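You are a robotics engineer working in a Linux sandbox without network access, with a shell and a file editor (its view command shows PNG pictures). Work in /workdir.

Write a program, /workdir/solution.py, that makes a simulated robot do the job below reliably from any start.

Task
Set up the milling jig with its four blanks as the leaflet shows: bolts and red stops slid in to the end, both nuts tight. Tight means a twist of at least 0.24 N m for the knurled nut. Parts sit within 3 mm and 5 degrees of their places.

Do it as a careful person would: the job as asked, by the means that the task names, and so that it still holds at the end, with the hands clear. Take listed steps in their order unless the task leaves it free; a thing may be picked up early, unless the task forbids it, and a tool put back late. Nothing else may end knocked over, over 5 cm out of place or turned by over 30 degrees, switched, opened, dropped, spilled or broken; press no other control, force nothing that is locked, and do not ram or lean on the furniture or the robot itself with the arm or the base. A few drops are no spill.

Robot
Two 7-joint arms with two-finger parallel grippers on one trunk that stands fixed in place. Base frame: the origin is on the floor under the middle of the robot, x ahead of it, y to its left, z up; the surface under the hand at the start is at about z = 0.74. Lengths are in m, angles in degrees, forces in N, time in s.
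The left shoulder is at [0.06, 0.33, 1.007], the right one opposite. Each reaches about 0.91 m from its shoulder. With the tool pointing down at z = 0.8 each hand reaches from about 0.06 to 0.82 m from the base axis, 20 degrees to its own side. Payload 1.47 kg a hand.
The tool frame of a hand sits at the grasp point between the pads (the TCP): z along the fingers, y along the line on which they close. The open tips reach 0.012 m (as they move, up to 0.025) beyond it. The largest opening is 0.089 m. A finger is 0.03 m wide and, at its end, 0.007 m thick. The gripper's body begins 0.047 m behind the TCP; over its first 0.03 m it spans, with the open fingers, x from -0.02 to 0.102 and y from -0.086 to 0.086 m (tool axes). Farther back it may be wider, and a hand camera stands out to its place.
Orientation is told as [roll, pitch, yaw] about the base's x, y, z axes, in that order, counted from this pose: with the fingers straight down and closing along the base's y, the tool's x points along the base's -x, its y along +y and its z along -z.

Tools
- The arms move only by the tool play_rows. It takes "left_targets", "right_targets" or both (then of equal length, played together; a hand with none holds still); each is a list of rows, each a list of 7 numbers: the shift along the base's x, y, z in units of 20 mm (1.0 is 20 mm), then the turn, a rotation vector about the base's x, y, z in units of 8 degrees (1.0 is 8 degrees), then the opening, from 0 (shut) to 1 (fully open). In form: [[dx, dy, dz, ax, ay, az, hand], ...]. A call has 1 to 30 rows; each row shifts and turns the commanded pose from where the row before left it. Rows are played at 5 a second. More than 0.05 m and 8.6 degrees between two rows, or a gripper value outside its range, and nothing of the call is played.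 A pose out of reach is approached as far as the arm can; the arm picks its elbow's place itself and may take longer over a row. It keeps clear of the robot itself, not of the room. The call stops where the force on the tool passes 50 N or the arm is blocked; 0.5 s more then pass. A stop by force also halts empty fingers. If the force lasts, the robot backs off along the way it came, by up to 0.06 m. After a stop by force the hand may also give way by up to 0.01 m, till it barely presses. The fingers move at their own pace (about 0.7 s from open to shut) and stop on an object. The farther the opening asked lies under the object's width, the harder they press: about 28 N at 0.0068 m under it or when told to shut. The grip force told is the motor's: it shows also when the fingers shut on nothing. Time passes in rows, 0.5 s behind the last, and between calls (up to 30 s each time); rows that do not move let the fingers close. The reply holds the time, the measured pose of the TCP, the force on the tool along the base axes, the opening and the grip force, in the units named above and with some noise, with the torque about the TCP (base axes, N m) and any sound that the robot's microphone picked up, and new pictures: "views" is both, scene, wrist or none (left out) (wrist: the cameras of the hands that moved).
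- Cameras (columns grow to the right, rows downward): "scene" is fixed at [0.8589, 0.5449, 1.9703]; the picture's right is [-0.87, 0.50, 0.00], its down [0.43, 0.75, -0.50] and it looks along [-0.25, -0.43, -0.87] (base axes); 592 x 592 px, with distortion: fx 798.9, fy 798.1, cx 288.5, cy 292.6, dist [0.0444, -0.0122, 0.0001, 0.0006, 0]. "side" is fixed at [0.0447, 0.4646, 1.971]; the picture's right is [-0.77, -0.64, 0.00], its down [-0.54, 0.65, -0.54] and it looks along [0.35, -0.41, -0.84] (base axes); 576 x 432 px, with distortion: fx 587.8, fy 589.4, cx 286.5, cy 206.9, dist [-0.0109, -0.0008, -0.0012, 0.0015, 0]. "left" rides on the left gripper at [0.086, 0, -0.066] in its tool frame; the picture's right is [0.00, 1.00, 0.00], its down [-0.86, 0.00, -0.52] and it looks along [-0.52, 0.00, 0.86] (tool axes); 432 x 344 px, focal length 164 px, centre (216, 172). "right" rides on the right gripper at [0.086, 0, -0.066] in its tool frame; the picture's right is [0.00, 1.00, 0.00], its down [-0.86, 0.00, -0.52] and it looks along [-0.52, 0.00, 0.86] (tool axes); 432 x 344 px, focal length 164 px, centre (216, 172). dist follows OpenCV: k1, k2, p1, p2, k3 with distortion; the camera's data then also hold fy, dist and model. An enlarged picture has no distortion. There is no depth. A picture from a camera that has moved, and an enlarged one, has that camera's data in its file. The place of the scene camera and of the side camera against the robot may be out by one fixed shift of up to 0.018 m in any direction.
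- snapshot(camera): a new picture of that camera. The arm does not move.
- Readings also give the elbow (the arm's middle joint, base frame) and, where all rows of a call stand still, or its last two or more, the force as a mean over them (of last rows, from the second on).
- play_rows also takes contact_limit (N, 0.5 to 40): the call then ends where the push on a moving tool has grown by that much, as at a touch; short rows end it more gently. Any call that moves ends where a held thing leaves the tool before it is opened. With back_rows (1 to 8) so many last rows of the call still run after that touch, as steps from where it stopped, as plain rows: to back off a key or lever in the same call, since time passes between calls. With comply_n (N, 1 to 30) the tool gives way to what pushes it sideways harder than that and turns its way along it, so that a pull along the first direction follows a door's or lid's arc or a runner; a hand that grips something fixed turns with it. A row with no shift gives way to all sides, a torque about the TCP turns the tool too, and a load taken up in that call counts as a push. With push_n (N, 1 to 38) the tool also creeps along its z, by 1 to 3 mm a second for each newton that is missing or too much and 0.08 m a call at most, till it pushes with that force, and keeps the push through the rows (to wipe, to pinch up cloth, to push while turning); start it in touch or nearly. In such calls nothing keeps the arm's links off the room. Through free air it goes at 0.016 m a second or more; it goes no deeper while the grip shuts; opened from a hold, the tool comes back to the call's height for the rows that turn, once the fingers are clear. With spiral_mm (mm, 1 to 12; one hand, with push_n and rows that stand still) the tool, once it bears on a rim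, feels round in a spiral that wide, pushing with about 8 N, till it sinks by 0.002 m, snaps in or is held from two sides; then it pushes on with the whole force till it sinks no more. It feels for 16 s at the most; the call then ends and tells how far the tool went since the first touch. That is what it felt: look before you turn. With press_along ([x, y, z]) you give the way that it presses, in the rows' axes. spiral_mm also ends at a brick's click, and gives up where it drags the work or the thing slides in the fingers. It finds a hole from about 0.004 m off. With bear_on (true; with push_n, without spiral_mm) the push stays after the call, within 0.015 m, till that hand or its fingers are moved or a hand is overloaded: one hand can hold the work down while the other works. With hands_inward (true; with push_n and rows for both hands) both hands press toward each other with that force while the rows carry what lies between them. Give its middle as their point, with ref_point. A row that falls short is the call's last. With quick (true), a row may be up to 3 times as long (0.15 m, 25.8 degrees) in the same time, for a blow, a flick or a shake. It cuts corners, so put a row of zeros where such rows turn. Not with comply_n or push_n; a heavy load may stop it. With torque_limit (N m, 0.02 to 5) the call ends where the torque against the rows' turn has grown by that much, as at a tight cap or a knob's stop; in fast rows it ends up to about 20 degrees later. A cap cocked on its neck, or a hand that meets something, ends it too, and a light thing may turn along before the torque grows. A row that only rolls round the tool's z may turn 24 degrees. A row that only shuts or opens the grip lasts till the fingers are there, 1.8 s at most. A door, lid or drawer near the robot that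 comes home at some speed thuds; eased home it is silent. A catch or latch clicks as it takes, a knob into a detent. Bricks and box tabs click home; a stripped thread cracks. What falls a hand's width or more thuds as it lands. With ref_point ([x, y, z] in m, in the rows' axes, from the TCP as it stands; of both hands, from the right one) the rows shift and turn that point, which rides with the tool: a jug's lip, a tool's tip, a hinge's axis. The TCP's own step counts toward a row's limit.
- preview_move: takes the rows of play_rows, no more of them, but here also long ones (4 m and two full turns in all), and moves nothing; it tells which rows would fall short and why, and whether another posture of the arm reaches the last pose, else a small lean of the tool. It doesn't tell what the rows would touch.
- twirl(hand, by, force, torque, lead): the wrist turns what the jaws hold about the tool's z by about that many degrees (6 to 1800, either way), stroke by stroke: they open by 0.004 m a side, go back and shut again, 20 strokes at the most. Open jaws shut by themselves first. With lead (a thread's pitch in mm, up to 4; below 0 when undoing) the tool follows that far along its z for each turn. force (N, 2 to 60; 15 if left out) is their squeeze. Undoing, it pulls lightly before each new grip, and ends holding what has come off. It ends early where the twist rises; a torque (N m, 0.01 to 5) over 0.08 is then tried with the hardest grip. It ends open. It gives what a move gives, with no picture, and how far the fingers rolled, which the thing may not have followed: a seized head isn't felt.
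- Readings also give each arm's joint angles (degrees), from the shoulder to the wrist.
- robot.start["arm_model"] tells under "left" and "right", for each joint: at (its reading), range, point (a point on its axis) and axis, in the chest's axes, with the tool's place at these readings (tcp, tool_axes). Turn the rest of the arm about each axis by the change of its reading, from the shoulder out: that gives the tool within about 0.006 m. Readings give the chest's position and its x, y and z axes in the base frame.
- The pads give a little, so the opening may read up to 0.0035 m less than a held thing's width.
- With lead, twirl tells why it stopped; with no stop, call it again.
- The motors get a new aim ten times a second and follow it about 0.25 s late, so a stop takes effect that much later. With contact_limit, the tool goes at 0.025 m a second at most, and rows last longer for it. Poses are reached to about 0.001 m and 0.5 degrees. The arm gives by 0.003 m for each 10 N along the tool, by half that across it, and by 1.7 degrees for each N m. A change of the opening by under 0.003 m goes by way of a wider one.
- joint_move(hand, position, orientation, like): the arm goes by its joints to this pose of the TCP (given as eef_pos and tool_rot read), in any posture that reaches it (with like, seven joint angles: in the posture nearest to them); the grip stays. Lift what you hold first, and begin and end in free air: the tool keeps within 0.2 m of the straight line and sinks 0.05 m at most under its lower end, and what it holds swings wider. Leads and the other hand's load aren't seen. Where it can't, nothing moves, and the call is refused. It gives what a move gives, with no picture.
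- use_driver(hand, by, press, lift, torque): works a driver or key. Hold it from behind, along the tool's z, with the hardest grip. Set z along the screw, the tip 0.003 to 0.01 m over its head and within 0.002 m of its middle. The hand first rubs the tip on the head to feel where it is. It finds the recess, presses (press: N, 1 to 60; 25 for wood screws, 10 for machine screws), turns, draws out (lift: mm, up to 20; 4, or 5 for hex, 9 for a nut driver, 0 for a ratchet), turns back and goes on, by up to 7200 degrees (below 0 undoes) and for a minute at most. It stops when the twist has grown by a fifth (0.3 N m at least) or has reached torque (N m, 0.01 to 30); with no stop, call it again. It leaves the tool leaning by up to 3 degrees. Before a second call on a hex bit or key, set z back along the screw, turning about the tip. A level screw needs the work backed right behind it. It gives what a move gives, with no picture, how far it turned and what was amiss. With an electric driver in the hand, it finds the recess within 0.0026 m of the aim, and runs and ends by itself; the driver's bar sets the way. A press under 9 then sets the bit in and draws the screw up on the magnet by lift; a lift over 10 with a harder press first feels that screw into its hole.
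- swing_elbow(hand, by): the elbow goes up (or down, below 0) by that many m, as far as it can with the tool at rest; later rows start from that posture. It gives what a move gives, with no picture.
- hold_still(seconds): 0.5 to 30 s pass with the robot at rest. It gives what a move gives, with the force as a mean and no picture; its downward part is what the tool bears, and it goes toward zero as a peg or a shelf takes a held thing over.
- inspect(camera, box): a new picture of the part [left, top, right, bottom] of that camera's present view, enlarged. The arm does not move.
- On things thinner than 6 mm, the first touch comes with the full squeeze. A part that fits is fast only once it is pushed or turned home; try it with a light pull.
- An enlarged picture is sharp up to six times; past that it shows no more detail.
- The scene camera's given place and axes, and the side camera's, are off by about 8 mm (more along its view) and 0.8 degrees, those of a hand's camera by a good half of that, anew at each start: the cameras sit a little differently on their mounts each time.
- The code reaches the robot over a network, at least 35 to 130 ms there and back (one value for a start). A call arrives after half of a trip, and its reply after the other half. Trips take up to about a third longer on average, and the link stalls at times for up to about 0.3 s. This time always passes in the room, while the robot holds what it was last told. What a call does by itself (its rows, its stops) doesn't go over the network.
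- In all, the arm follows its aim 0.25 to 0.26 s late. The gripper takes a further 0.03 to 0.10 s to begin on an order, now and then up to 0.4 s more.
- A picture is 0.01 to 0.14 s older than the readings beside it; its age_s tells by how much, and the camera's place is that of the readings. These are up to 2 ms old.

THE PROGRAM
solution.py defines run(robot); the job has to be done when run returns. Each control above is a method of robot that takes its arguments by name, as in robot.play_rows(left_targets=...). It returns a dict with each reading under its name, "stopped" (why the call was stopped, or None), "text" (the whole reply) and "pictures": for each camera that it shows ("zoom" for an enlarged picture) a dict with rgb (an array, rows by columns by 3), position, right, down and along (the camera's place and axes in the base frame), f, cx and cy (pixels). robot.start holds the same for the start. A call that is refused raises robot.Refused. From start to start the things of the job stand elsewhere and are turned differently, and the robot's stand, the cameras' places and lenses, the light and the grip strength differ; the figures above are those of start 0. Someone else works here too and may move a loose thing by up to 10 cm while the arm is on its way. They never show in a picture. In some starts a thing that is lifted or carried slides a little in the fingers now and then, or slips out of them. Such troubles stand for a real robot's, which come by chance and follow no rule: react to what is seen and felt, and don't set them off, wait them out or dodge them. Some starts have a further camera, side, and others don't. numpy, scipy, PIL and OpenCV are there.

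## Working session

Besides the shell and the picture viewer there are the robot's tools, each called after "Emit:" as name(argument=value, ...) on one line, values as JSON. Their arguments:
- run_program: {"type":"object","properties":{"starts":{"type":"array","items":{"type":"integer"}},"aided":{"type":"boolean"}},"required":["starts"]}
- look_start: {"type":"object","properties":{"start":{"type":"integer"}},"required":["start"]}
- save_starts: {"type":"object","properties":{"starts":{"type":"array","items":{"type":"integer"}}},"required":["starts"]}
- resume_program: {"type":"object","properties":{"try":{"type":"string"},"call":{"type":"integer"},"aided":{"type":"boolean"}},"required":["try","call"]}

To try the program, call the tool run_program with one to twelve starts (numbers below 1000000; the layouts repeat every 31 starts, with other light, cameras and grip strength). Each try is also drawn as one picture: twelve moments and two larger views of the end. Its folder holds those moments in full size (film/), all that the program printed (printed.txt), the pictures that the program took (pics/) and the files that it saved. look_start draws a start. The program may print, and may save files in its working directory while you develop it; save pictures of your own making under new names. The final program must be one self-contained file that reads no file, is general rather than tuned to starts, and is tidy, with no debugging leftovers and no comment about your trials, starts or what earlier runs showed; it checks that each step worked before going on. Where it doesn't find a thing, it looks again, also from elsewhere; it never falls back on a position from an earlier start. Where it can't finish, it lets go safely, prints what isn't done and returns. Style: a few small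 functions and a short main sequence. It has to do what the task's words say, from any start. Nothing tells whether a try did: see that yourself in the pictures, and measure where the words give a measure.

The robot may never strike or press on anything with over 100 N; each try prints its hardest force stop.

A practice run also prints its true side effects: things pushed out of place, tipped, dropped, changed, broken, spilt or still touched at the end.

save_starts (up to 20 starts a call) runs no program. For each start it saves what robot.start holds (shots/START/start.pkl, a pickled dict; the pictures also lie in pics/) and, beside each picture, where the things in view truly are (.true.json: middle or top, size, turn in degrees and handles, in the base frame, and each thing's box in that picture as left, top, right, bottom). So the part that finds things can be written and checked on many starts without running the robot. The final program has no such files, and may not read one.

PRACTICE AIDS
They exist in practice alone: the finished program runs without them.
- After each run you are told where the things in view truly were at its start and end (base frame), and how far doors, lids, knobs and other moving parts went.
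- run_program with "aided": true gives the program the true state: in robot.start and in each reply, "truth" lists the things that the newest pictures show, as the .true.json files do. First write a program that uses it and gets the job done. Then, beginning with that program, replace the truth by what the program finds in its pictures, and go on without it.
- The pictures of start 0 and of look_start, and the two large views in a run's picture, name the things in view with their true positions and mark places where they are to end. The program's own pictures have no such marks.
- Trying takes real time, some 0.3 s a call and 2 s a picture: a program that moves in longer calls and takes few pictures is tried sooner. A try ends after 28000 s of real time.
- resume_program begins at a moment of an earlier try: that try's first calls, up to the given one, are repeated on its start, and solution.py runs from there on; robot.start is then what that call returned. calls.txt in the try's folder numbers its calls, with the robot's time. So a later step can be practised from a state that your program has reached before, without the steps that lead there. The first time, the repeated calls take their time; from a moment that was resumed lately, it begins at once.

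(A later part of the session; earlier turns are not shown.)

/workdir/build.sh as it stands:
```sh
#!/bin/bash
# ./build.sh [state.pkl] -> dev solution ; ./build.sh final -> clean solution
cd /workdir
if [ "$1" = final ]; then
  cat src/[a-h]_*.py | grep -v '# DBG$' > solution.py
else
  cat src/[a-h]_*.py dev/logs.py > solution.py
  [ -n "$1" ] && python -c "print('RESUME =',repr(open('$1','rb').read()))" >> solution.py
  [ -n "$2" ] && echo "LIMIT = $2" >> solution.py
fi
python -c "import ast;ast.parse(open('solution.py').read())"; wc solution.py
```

```bash
cd /workdir && cat src/a_shapes.py src/b_vision.py
```

```text
"""Set up the milling jig: bolts, stops, pin, liners, blanks, clamps, washers and nuts.

Everything is found with the two hand cameras, by fitting the edges of known shapes.
Poses are 4 x 4 matrices, lengths are in m and angles in degrees.
"""
from copy import copy
from dataclasses import dataclass, replace
from functools import cache, cached_property
from itertools import chain, islice, product

import cv2
import numpy as np
from numpy.linalg import inv, norm
from scipy.ndimage import map_coordinates, maximum_filter
from scipy.spatial import KDTree
from scipy.spatial.transform import Rotation

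TABLE = 0.74
UP = np.array([0.0, 0.0, 1.0])
DOWN = np.diag([-1.0, 1.0, -1.0, 1.0])


# ---------------------------------------------------------------- poses

def at(x=0.0, y=0.0, z=0.0, yaw=0.0, pitch=0.0, roll=0.0):
    pose = np.eye(4)
    pose[:3, :3] = Rotation.from_euler("xyz", [roll, pitch, yaw], degrees=True).as_matrix()
    pose[:3, 3] = x, y, z
    return pose


def angles(pose):
    """Yaw, pitch and roll."""
    (a, _, _), (b, _, _), (c, d, e) = pose[:3, :3]
    return np.degrees(np.arctan2([b, -c, d], [a, np.hypot(a, b), e]))


def apply(pose, points):
    return np.asarray(points) @ pose[:3, :3].T + pose[:3, 3]


def twisted(pose, twist):
    """The pose after a small shift and turn (radians) along the base axes, about its own origin."""
    result = pose.copy()
    result[:3, :3] = Rotation.from_rotvec(twist[3:]).as_matrix() @ pose[:3, :3]
    result[:3, 3] += twist[:3]
    return result


def twist_between(a, b):
    return np.r_[(b - a)[:3, 3], Rotation.from_matrix(b[:3, :3] @ a[:3, :3].T).as_rotvec()]


def apart(a, b):
    """Distance between two poses, seen from above."""
    return norm(a[:2, 3] - b[:2, 3])


def tilt(pose):
    """Angle between a pose's z and the vertical."""
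    return np.degrees(np.arccos(np.clip(pose[2, 2], -1, 1)))


def wrapped(angle):
    return (angle + 180) % 360 - 180


def ramp(value, low, high):
    return np.clip((value - low) / (high - low), 0, 1)


# ---------------------------------------------------------------- shapes

def segment(a, b):
    """Rows of point and direction along a straight edge."""
    a, b = np.array(a, float), np.array(b, float)
    count = int(np.clip(norm(b - a) / 0.0015, 3, 60))
    points = a + np.outer((np.arange(count) + 0.5) / count, b - a)
    return np.hstack([points, np.tile((b - a) / norm(b - a), (count, 1))])


def circle(radius, z, x=0.0, y=0.0):
    """Rows of point and direction along a level circle."""
    turn = np.linspace(0, 2 * np.pi, int(np.clip(radius * 4000, 24, 72)), endpoint=False)
    c, s, zero = np.cos(turn), np.sin(turn), 0 * turn
    return np.c_[x + radius * c, y + radius * s, z + zero, -s, c, zero]


def spaced(low, high, step):
    return np.linspace(low, high, int(np.ceil((high - low) / step)) + 1)


def inner(low, high):
    """Places between these bounds at which a finger can get a hold."""
    return spaced(low + 0.005, high - 0.005, 0.013) if high - low > 0.017 else [(low + high) / 2]


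class Box:
    def __init__(self, x, y, z):
        self.low, self.high = np.array([x, y, z], float).T

    @cached_property
    def wire(self):
        corners = list(product(*zip(self.low, self.high)))
        return np.vstack([segment(corners[i], corners[i | bit])
                          for i in range(8) for bit in (1, 2, 4) if not i & bit])

    def edges(self, eye):
        return self.wire

    def crossing(self, points, rays, inset):
        ends = np.stack([(self.low + inset - points) / rays, (self.high - inset - points) / rays])
        return ends.min(0).max(1), ends.max(0).min(1)

    def skin(self, step):
        grid = np.array(list(product(*(spaced(a, b, step) for a, b in zip(self.low, self.high)))))
        return grid[((grid == self.low) | (grid == self.high)).any(1)]

    def pinches(self, up):
        for way in np.eye(3):
            marks = [[(a + b) / 2] if across else inner(a, b) for a, b, across in zip(self.low, self.high, way)]
            yield from ((point, way, (self.high - self.low) @ way) for point in product(*marks))


class Cylinder:
    def __init__(self, radius, z):
        self.radius, self.z = radius, np.array(z, float)
        self.rims = [circle(radius, height) for height in z]

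    def edges(self, eye):
        half = np.arccos(min(1.0, self.radius / (norm(eye[:2]) + 1e-9)))
        turns = np.arctan2(eye[1], eye[0]) + np.array([-half, half])
        sides = self.radius * np.c_[np.cos(turns), np.sin(turns)]
        return np.vstack(self.rims + [segment([*xy, self.z[0]], [*xy, self.z[1]]) for xy in sides])

    def crossing(self, points, rays, inset):
        a, b = (rays[:, :2] ** 2).sum(1), (points[:, :2] * rays[:, :2]).sum(1)
        c = (points[:, :2] ** 2).sum(1) - (self.radius - inset) ** 2
        root = np.sqrt(np.maximum(b * b - a * c, 0))
        ends = ((self.z + [inset, -inset])[:, None] - points[:, 2]) / rays[:, 2]
        return np.maximum((-b - root) / a, ends.min(0)), np.minimum((root - b) / a, ends.max(0))

    def skin(self, step):
        rings = [(self.radius, z) for z in spaced(*self.z, step)]
        rings += product(spaced(0, self.radius, step)[:-1], self.z)
        return np.array([(r * np.cos(t), r * np.sin(t), z) for r, z in rings
                         for t in spaced(0, 2 * np.pi, step / max(r, 1e-6))])

    def pinches(self, up):
        level = np.degrees(np.arctan2(up[0], -up[1]))
        for z, turn in product(inner(*self.z), (0, 45, 90, 135) if abs(up[2]) > 0.95 else [0]):
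            yield (0, 0, z + 0.0015 * up[2]), at(yaw=level + turn)[:3, 0], 2 * self.radius


def hidden(solids, points, eye, inset):
    """Which points the solids hide from the eye."""
    result = np.zeros(len(points), bool)
    for solid in solids:
        enter, leave = solid.crossing(points, eye - points + 1e-9, inset)
        result |= np.minimum(leave, 1) > np.maximum(enter, 0) + 1e-9
    return result


@dataclass(eq=False)
class Shape:
    name: str
    colour: str
    solids: list
    marks: list = ()        # further edges: bores and chamfers
    period: int = 0         # it looks the same after this turn about z; 0 if it is round
    count: int = 0
    level: float = 0.0      # the height at which its colour shows best from above
    grip: tuple = ()        # x and z of the fingertips when it is held
    widths: tuple = ()      # its width there: along y, then along x
    tilts: tuple = ()       # pitch and roll of each way in which it can lie
    settles: float = 0.0    # let go with this tilt, it falls flat by itself
    spacing: float = 0.006  # of the points that stand for its skin

    def edges(self, eye):
        """The edges that can be seen from a point of the shape's own frame."""
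        edges = np.vstack([solid.edges(eye) for solid in self.solids] + list(self.marks))
        return edges[~hidden(self.solids, edges[:, :3], eye, 0.0002)]

    @cached_property
    def skin(self):
        return np.vstack([solid.skin(self.spacing) for solid in self.solids])

    @cached_property
    def height(self):
        return max((solid.skin(1)[:, 2].max() for solid in self.solids), default=0)

    @cached_property
    def attitudes(self):
        """It turned in all ways, in even steps, with its middle at the origin."""
        middle = UP * self.height / 2
        step = np.degrees(0.009 / norm(self.skin - middle, axis=1).max())
        spins = range(0, self.period or 1, 180 if self is BOLT else 30)
        return [at(yaw=yaw, pitch=pitch) @ at(*-middle, spin)
                for pitch in spaced(0, 90 if self in (PIN, LINER, CLAMP, WASHER) else 180, step)
                for yaw in spaced(0, 360, step / max(np.sin(np.radians(pitch)), 1e-3))[1:] for spin in spins]

    def resting(self, pose):
        """The shape turned like this pose, on the table, with its middle over the origin."""
        turned = at(*-pose[:3, 3]) @ pose
        x, y, _ = apply(turned, UP * self.height / 2)
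        return at(-x, -y, TABLE + max(0, -apply(turned, self.skin)[:, 2].min())) @ turned

    @cached_property
    def rests(self):
        """It upright, and then in each way in which it can lie."""
        return [Thing(self, self.resting(at(pitch=pitch, roll=roll))) for pitch, roll in ((0, 0), *self.tilts)]


@dataclass(eq=False)
class Thing:
    shape: Shape
    pose: np.ndarray

    @property
    def skin(self):
        return apply(self.pose, self.shape.skin)

    @property
    def middle(self):
        return apply(self.pose, UP * self.shape.height / 2)

    @property
    def toppled(self):
        """Whether it rests in any other way than upright on the table."""
        return tilt(self.pose) > 1 or self.pose[2, 3] > TABLE + 0.001

    def turns(self, step):
        """The turns about the vertical that make it look different."""
        lying = 20 < tilt(self.pose) < 170
        return range(0, 360 if lying else self.shape.period or 1, step)

    def hides(self, points, eye, margin):
        back = inv(self.pose)
        return hidden(self.shape.solids, apply(back, points), apply(back, eye), -margin)

    def covers(self, other):
        return self.hides([other.middle - UP], other.middle + UP, 0.005)[0]


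def both(half):
    return -half, half


BOLT = Shape("bolt", "metal",
             [Box(both(0.0137), both(0.0097), (0.0003, 0.0092)), Cylinder(0.0055, (0.009, 0.0215)),
              Cylinder(0.005, (0.0215, 0.062)), Cylinder(0.0047, (0.062, 0.099))], [circle(0.004, 0.1)],
             period=180, count=2, level=0.009, grip=(0, 0.034), widths=(0.01,), tilts=((95.7, 0), (0, 93.2)))
STOP = Shape("stop", "red",
             [Box(both(0.0222), both(0.0097), (0.0003, 0.008)),
              Box((-0.0065, 0.0222), both(0.0054), (0.008, 0.0197)),
              Box((-0.0222, -0.0065), both(0.0054), (0.008, 0.0397))],
             period=360, count=2, level=0.02, grip=(-0.0143, 0.024), widths=(0.0114, 0.016),
             tilts=((0, 97.7), (0, -97.7), (90, 0), (-90, 0), (145.2, 0)))
PIN = Shape("pin", "yellow", [Cylinder(0.0079, (0.0008, 0.049))], [circle(0.0068, 0), circle(0.0068, 0.05)],
            count=1, level=0.04, grip=(0, 0.027), widths=(0.016,), tilts=((90, 0),))
LINER = Shape("liner", "bronze", [Cylinder(0.0219, (0.0008, 0.033))],
              [circle(0.0208, 0.034), circle(0.0185, 0.034), circle(0.01735, 0.0328), circle(0.0185, 0)],
              count=4, level=0.03, grip=(0, 0.0225), widths=(0.044,), tilts=((90, 0),))
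BLANK = Shape("blank", "metal", [Cylinder(0.0169, (0.0008, 0.05)), Cylinder(0.0289, (0.0505, 0.061))],
              [circle(0.028, 0.062), circle(0.0109, 0.062), circle(0.01, 0.061)],
              count=4, level=0.06, grip=(0, 0.044), widths=(0.058,), tilts=((76.4, 0), (180, 0)))
CLAMP = Shape("clamp", "blue", [Box(both(0.0358), both(0.0128), (0.0002, 0.0139))], [circle(0.0058, 0.014)],
              period=180, count=2, level=0.012, grip=(0, 0.003), widths=(0.026, 0.072), tilts=((0, 90),), settles=40)
WASHER = Shape("washer", "metal", [Cylinder(0.0124, (0.0004, 0.0075))],
               [circle(0.0119, 0.008), circle(0.0058, 0.008), circle(0.0058, 0)],
               count=2, level=0.008, grip=(0, 0.001), widths=(0.025,), tilts=((90, 0),), settles=45)
NUT = Shape("nut", "metal", [Cylinder(0.009, (0.0005, 0.0095)), Cylinder(0.0182, (0.0095, 0.0193))],
            [circle(0.0173, 0.02), circle(0.0061, 0.02), circle(0.0055, 0)],
            count=2, level=0.018, grip=(0, 0.007), widths=(0.036,), tilts=((44.4, 0), (90, 0), (180, 0)))
BOLT_END = Shape("bolt", "metal", [Cylinder(0.0047, (-0.016, -0.001))], [circle(0.004, 0)])
PARTS = BOLT, STOP, PIN, LINER, BLANK, CLAMP, WASHER, NUT

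# The jig's frame: on the table under the middle of the row of bores, x along the slots.
APRON, PLATE, MOUTH = 0.02, 0.04, -0.06
BORES, SLOTS, PIN_HOLE = (-0.135, -0.045, 0.045, 0.135), (0.09, -0.09), -0.04


def plate_edges():
    corners = [(MOUTH, -0.185)]
    for y in sorted(SLOTS):
        corners += [(MOUTH, y - 0.00635), (0.0142, y - 0.00635), (0.0142, y + 0.00635), (MOUTH, y + 0.00635)]
    corners += [(MOUTH, 0.185), (0.045, 0.185), (0.045, -0.185), corners[0]]
    return ([segment((*a, PLATE), (*b, PLATE)) for a, b in zip(corners, corners[1:])]
            + [circle(0.02224, PLATE, 0, y) for y in BORES] + [circle(0.0081, PLATE, PIN_HOLE)])


JIG = Shape("jig", "metal", [Box((-0.1, 0.045), both(0.186), (0, APRON)),
                             Box((MOUTH, 0.045), both(0.185), (APRON, PLATE))], level=0.035)
JIG_TOP = Shape("jig", "metal", [], plate_edges(), period=360)
LEAFLET = Shape("leaflet", "metal", [Box((0, 0.003), both(0.215), (0, 0.302))], period=360, spacing=0.014)
BIN = Shape("bin", "yellow", [Box(both(0.117), both(0.071), (0, 0.127))], period=180, level=0.06, spacing=0.012)


def tip_depth(opening):
    """How far the fingertips reach beyond the TCP; they swing on links."""
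    return 0.0252 - 0.0547 + np.sqrt(0.0547 ** 2 - (opening / 2 - 0.009) ** 2)


def finger(opening):
    """Boxes around the finger on the tool's +y side."""
    y, tip = opening / 2, tip_depth(opening)
    return [Box(both(0.015), (y, y + 0.007), (tip - 0.018, tip)),
            Box(both(0.015), (y, y + 0.012), (tip - 0.04, tip - 0.018)),
            Box(both(0.016), (y, y + 0.02), (tip - 0.056, tip - 0.04)),
            Box(both(0.012), (y, max(0.056, y + 0.042)), (-0.08, tip - 0.056))]


LENS = at(0.0865, 0, -0.0668, yaw=90) @ at(roll=-31.13)     # a hand's camera in its tool frame
PALM = Box(both(0.021), (0, 0.05), (-0.08, -0.047))
HAND = [PALM, Box(both(0.034), (0, 0.056), (-0.14, -0.077)), Box(both(0.06), (0, 0.06), (-0.32, -0.14)),
        Box((-0.06, 0), (0, 0.025), (-0.14, -0.08)),
        Box((0.066, 0.106), (0, 0.022), (-0.1, -0.046)), Box((0, 0.09), (0, 0.015), (-0.15, -0.07))]


# ---------------------------------------------------------------- pictures

SLIDE = np.eye(6)[[0, 1]]
SLIDE_AND_TURN = np.eye(6)[[0, 1, 5]]
SHIFT_AND_TURN = np.eye(6)[[0, 1, 2, 5]]


class View:
    """A picture of a hand camera, with the hand's state at that moment."""

    def __init__(self, arm, picture, wide):
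        self.arm, self.rgb, self.f, self.wide = arm, picture["rgb"], picture["f"], wide
        self.centre = np.array([picture["cx"], picture["cy"]]) - 0.5
        self.told = np.eye(4)
        axes = np.c_[picture["right"], picture["down"], picture["along"]]
        self.told[:3] = np.c_[Rotation.from_matrix(axes).as_matrix(), picture["position"]]
        self.bias = (self.told @ inv(LENS))[:3, 3] - arm.read("eef_pos")
        self.fingers = finger(arm.opening) + [PALM]
        smooth = cv2.GaussianBlur(self.rgb.astype(np.float32), (0, 0), 0.7)
        if wide:
            arm.wood = wood_colour(smooth, arm.wood)
        self.image = smooth / arm.wood
        self.fields = {}

    @property
    def pose(self):
        return self.arm.unbias @ self.told @ self.arm.mount

    def project(self, points):
        """Pixels of points, and how they move (column, row) for each m along the base axes."""
        pose = self.pose
        local = (points - pose[:3, 3]) @ pose[:3, :3]
        depth = np.maximum(local[:, 2:], 1e-3)
        flat = local[:, :2] / depth
        slope = (pose[:3, :2].T - flat[:, :, None] * pose[:3, 2]) * (self.f / depth)[:, :, None]
        return flat * self.f + self.centre, slope

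    def behind_fingers(self, points):
        to_tool = LENS @ inv(self.arm.unbias @ self.told)
        local, eye = apply(to_tool, points), apply(to_tool, self.pose[:3, 3])
        mirror = np.where(local[:, 1:2] < 0, [1, -1, 1], 1)
        return hidden(self.fingers, local * mirror, eye * mirror, -0.0008)

    def edges(self, shape, pose, others=()):
        """A shape's edges in view: points, pixels, normals, and the pixels' slopes."""
        eye = self.pose[:3, 3]
        edges = shape.edges(apply(inv(pose), eye))
        points = apply(pose, edges[:, :3])
        pixels, slope = self.project(points)
        along = np.einsum("nij,nj->ni", slope, edges[:, 3:] @ pose[:3, :3].T)
        normals = along[:, ::-1] * [1, -1] / (norm(along, axis=1)[:, None] + 1e-9)
        seen = ((pixels > 3) & (pixels < np.array(self.rgb.shape[1::-1]) - 4)).all(1)
        seen &= norm(along, axis=1) > 0.25 * norm(slope[:, 0], axis=1)
        seen &= ~self.behind_fingers(points)
        for other in others:
            if apart(other.pose, pose) < 0.3:
                seen &= ~other.hides(points, eye, 0.001)
        return points[seen], pixels[seen], normals[seen], slope[seen]

    def shows(self, thing, others):
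        """Whether enough of a thing would be seen, and from near enough, to judge it."""
        eye = self.pose[:3, 3]
        if apart(self.pose, thing.pose) > 1.3 * (eye[2] - TABLE):
            return False
        whole = thing.shape.edges(apply(inv(thing.pose), eye))
        return len(self.edges(thing.shape, thing.pose, others)[0]) > 0.5 * len(whole)

    @cached_property
    def shade(self):
        return np.log(self.image + 0.3)

    def field(self, blur):
        """Edge strength (0 to 1) and doubled edge angle at each pixel, as one complex number."""
        blur = round(max(blur, 0.5) * 2) / 2
        if blur not in self.fields:
            gx, gy = (cv2.Sobel(self.shade, -1, *order, scale=1 / 8) for order in ((1, 0), (0, 1)))
            strength = (gx * gx + gy * gy).sum(2) + 0.03 ** 2
            pair = np.dstack([(gx * gx - gy * gy).sum(2), 2 * (gx * gy).sum(2)]) / strength[..., None]
            pair = cv2.GaussianBlur(pair, (0, 0), blur)
            self.fields[blur] = pair[..., 0] + 1j * pair[..., 1]
        return self.fields[blur]

    @cached_property
    def nearby(self):
        """For each of twelve directions of an edge's normal, how strong an edge lies near each pixel."""
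        disc = cv2.getStructuringElement(cv2.MORPH_ELLIPSE, (11, 11))
        strengths = (np.maximum(0, (self.field(0) * np.exp(-1j * np.pi * k / 6)).real) for k in range(12))
        return np.array([cv2.GaussianBlur(cv2.dilate(strength, disc), (0, 0), 1.7) for strength in strengths])

    def shifted(self, points, pixels, slope, shifts):
        """The rows and columns at which points are seen after each of these shifts."""
        axis, eye = self.pose[:3, 2:].T
        farther = 1 + np.outer(1 / ((points - eye) @ axis), shifts @ axis)
        columns, rows = np.rint(pixels[:, :, None] + slope @ shifts.T / farther[:, None]).astype(int).swapaxes(0, 1)
        return rows.clip(0, self.rgb.shape[0] - 1), columns.clip(0, self.rgb.shape[1] - 1)

    def nearest_edges(self, pixels, normals, reach):
        """How far along each normal the picture has an edge, and whether it has one."""
        steps = np.arange(-reach - 1, reach + 1.1, 0.5)
        spots = pixels[:, None, None] + normals[:, None, None] * steps[:, None, None]
        spots = spots + (normals[:, ::-1] * [1, -1])[:, None, None] * np.array([-1, 0, 1])[:, None]
        where = spots[..., 1], spots[..., 0]
        profile = np.dstack([map_coordinates(self.shade[..., c], where, order=1, mode="nearest").mean(2)
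                             for c in range(3)])
        strength, steps = norm(profile[:, 2:] - profile[:, :-2], axis=2), steps[1:-1]
        a, b, c = strength[:, :-2], strength[:, 1:-1], strength[:, 2:]
        merit = np.where((b >= a) & (b >= c) & (b > 0.02), b ** 0.5 * np.exp(-(steps[1:-1] / reach) ** 2), 0)
        best = np.arange(len(pixels)), merit.argmax(1)
        fine = 0.25 * (a - c)[best] / np.minimum((a - 2 * b + c)[best], -1e-9)
        return steps[1:-1][best[1]] + np.clip(fine, -0.25, 0.25), merit[best] > 0

    @cached_property
    def colours(self):
        """For each colour, how much each pixel has it (0 to 1), times and beside the pixel's weight."""
        r, g, b = self.shade.transpose(2, 0, 1)
        warm, green, light = r - b, g - (r + b) / 2, self.image.mean(2)
        blue, red = ramp(-warm, 0.5, 0.65), ramp(-green, 0.1, 0.2) * ramp(warm, -0.3, -0.1)
        shares = {"blue": blue, "red": red, "yellow": ramp(green, 0.06, 0.14),
                  "bronze": ramp(warm, 0.06, 0.2) * (1 - red),
                  "metal": np.maximum(ramp(-warm, 0.12, 0.26), ramp(-light, -0.45, -0.3)) * (1 - blue) * (1 - red)}
        rows, columns = np.mgrid[:light.shape[0]:4, :light.shape[1]:4]
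        rays = np.c_[(np.c_[columns.ravel(), rows.ravel()] - self.centre) / self.f, np.ones(rows.size)]
        steep = ramp(-rays @ self.pose[2, :3] / norm(rays, axis=1), 0.4, 1) ** 3
        weight = (steep * ~self.behind_fingers(apply(self.pose, rays))).reshape(rows.shape)
        weight = cv2.resize(cv2.erode(weight, np.ones((3, 3))), light.shape[::-1])
        return {name: np.dstack([share * weight, weight]).astype(np.float32) for name, share in shares.items()}


def wood_colour(image, before):
    """The table's colour in a picture, or the earlier one where too little of the table shows."""
    pixels = image[:200:3, ::3].reshape(-1, 3)
    r, g, b = (pixels / (pixels.sum(1, keepdims=True) + 1)).T
    wood = (abs(r - b - 0.17) < 0.09) & (abs(g - (r + b) / 2) < 0.03) & (pixels.sum(1) > 90)
    return np.median(pixels[wood], axis=0) if wood.mean() > 0.1 else before


def robust_solve(slopes, misses, scale, damping):
    """Least squares in which misses well beyond the scale count less and less."""
    step = np.zeros(slopes.shape[1])
    for _ in range(8):
        weighted = slopes.T / (1 + ((misses - slopes @ step) / scale) ** 2)
        step = np.linalg.solve(weighted @ slopes + np.diag(damping), weighted @ misses)
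    return step


def edge_misses(view, shape, pose, reach, others=()):
    """Points of a shape's edges, how their pixels move across the edge, and the pixels they miss it by."""
    points, pixels, normals, slope = view.edges(shape, pose, others)
    misses, found = view.nearest_edges(pixels, normals, reach)
    return points[found], np.einsum("ni,nij->nj", normals, slope)[found], misses[found]


def twist_slopes(points, gradients, centre):
    return np.hstack([gradients, np.cross(points - centre, gradients)])


def refine(views, shape, pose, freedom, others=(), reaches=(6, 4, 3, 2, 2)):
    """Move a pose within the given twists till the shape's edges lie on those of the pictures."""
    for reach in reaches:
        points, gradients, misses = (np.concatenate(column) for column in
                                     zip(*(edge_misses(view, shape, pose, reach, others) for view in views)))
        slopes = twist_slopes(points, gradients, pose[:3, 3]) @ freedom.T
        damping = 100 + 1e5 * (freedom[:, :3] ** 2).sum(1)
        pose = twisted(pose, robust_solve(slopes, misses, reach / 4, damping) @ freedom)
    return pose


def agreement(views, shape, pose, shifts, blur, others=()):
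    """For each shift of the pose: how well the pictures' edges agree with the shape's (0 to 1)."""
    total, count = np.zeros(len(shifts)), 20
    for view in views:
        points, pixels, normals, slope = view.edges(shape, pose, others)
        field = view.field(blur * view.f / norm(pose[:3, 3] - view.told[:3, 3]))
        total += ((normals @ [1, -1j]) ** 2 @ field[view.shifted(points, pixels, slope, shifts)]).real
        count += len(points)
    return total / count


def likeness(views, shape, pose, shifts):
    """Like agreement, but quicker, and it bears with a pose that is only roughly right."""
    total, count = np.zeros(len(shifts)), 5
    for view in views:
        points, pixels, normals, slope = (column[::4] for column in view.edges(shape, pose))
        directions = np.rint(np.angle(normals @ [1, 1j]) * 12 / np.pi).astype(int) % 12
        total += view.nearby[(directions[:, None], *view.shifted(points, pixels, slope, shifts))].sum(0)
        count += len(points)
    return total / count


def quality(views, shape, pose, others=()):
    return agreement(views, shape, pose, np.zeros((1, 3)), 0, others)[0]


def worst_quality(views, thing, others):
    return min(quality([view], thing.shape, thing.pose, others) for view in views)


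def search(views, shape, poses, axes, span, step, others=()):
    """The best few of these poses, each shifted by up to the span along the two axes."""
    grid = np.array(list(product(spaced(-span, span, step), repeat=2))) @ axes
    scores = np.array([agreement(views, shape, pose, grid, step / 2, others) for pose in poses])
    return [at(*grid[scores[i].argmax()]) @ poses[i] for i in np.argsort(-scores.max(1))[:3]]


def best_fit(views, shape, poses, freedom, others, reaches=(6, 4, 3, 2, 2)):
    """The best of these poses once each is refined, and the quality of that fit."""
    fits = [refine(views, shape, pose, freedom, others, reaches) for pose in poses]
    return max(((pose, quality(views, shape, pose, others)) for pose in fits), key=lambda fit: fit[1])


def locate(views, shape, guess, span, turns=(0,), others=(), step=0.001):
    """The pose of a thing that rests near the guess, and the quality of that fit."""
    middle = Thing(shape, guess).middle
    poses = [at(*middle, turn) @ at(*-middle) @ guess for turn in turns]
    freedom = SLIDE_AND_TURN if shape.period or tilt(guess) > 20 else SLIDE
    return best_fit(views, shape, search(views, shape, poses, SLIDE[:, :3], span, step, others), freedom, others)


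def locate_anyhow(views, shape, point, others):
    """The pose of a thing that lies or leans in any way near this point."""
    grid = np.array(list(product(*(spaced(-span, span, 0.005) for span in (0.04, 0.04, 0.03)))))
    poses = [at(*point) @ attitude for attitude in shape.attitudes]
    scores = np.array([likeness(views, shape, pose, grid) for pose in poses])
    poses = [at(*grid[scores[i].argmax()]) @ poses[i] for i in np.argsort(-scores.max(1))[:10]]
    for _ in range(2):
        pose = best_fit(views, shape, poses, np.eye(6), others, reaches=(9, 7, 5, 4, 3, 2, 2))[0]
        poses = [pose @ at(yaw=spin) for spin in range(0, shape.period or 1, 20)]
    return pose


def spot_jig(view, guess, turns):
    """The jig's pose as one picture shows it, and the quality of that fit."""
    pose = locate([view], JIG_TOP, guess, 0.03, turns, step=0.004)[0]
    pose = refine([view], JIG_TOP, pose, SHIFT_AND_TURN, reaches=(8, 5, 3, 2))
    return pose, quality([view], JIG_TOP, pose)


def adjust(arms, jig, sightings, scale):
    """Correct the cameras' mounts and the jig's pose, which is the answer, by what its edges miss."""
    slopes = []
    for view, points, gradients, _ in sightings:
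        mount = twist_slopes(points, gradients, view.pose[:3, 3]) @ np.kron(np.eye(2), view.pose[:3, :3])
        slopes.append(np.hstack([-mount * (view.arm is arm) for arm in arms]
                                + [twist_slopes(points, gradients, jig[:3, 3]) @ SLIDE_AND_TURN.T]))
    misses = np.concatenate([sighting[3] for sighting in sightings])
    step = robust_solve(np.vstack(slopes), misses, scale, ([1e5] * 3 + [1e4] * 3) * 2 + [1e5, 1e5, 1e3])
    for arm, twist in zip(arms, (step[:6], step[6:12])):
        arm.mount = arm.mount @ twisted(np.eye(4), twist)
    return twisted(jig, step[12:] @ SLIDE_AND_TURN)


def calibrate(arms, views, jig):
    """Find how the cameras sit on their mounts; the answer is the jig's exact pose."""
    rough = []
    for view in views:
        pose, score = spot_jig(view, jig, (0,))
        points, pixels, normals, slope = view.edges(JIG_TOP, jig)
        misses = ((view.project(apply(pose @ inv(jig), points))[0] - pixels) * normals).sum(1)
        log2("   spot", (pose - jig)[:3, 3] * 1000, score)  # DBG
        if score > 0.5:
            rough.append((view, points, np.einsum("ni,nij->nj", normals, slope), misses))
    if rough:
        jig = adjust(arms, jig, rough, 5)
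        for reach in (8, 6, 4, 3, 2, 2):
            jig = adjust(arms, jig, [(view, *edge_misses(view, JIG_TOP, jig, reach)) for view in views], reach / 4)
    return jig


# ---------------------------------------------------------------- the table seen from above

CELL, CORNER, CELLS = 0.002, np.array([0.15, -0.8]), (480, 800)


def layer(views, colour, z):
    """How much of a colour the pictures show at each cell of the level plane at this height."""
    total = 0
    for view in views:
        camera = view.pose
        plane = np.c_[[0, CELL, 0], [CELL, 0, 0], np.r_[CORNER, z] - camera[:3, 3]]
        lens = np.array([[view.f, 0, view.centre[0]], [0, view.f, view.centre[1]], [0, 0, 1]])
        total = total + cv2.warpPerspective(view.colours[colour], lens @ camera[:3, :3].T @ plane, CELLS[::-1],
                                            flags=cv2.INTER_LINEAR | cv2.WARP_INVERSE_MAP)
    return total[..., 0] / (total[..., 1] + 0.01)


def stencil(points, rim):
    """A filter that answers 1 where a colour fills the outline of these points and no more."""
    half = int(abs(points[:, :2]).max() / CELL) + rim + 2
    inside = np.zeros((2 * half + 1,) * 2, np.uint8)
    inside[tuple(np.rint(points[:, :2] / CELL).astype(int).T + half)] = 1
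    inside = cv2.morphologyEx(inside, cv2.MORPH_CLOSE, np.ones((7, 7), np.uint8))
    disc = cv2.getStructuringElement(cv2.MORPH_ELLIPSE, (2 * rim + 1,) * 2)
    around = cv2.dilate(inside, disc) - inside
    return (inside / inside.sum() - around / around.sum()).astype(np.float32)


def blobs(shares, points, turns, rim, count):
    """The places (x, y, turn, score) where the outline of these points best fits a layer."""
    scores = np.array([cv2.filter2D(shares, -1, stencil(apply(at(yaw=turn), points), rim)) for turn in turns])
    best = scores.max(0)
    peaks = np.argwhere((best == maximum_filter(best, 11)) & (best > 0.1))
    peaks = peaks[np.argsort(-best[tuple(peaks.T)])[:count]]
    return [(*(CORNER + CELL * peak), turns[scores[:, peak[0], peak[1]].argmax()], best[tuple(peak)])
            for peak in peaks]
```

```bash
cd /workdir && ./build.sh && grep -n "shoved" solution.py; cp -r src dev/src_031; cp solution.py dev/good_031_candidate.py
```

```text
 1993 12115 95296 solution.py
1570:    Where it meets the mouth, try beside that, unless it may have been shoved along the fingers.
1584:        shoved = apart(arm.pose, entry) > 0.008
1586:        if shoved:
1737:    """Tighten a nut; where its bolt has crept along the slot meanwhile and shoved the stop, undo it and begin anew."""
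```

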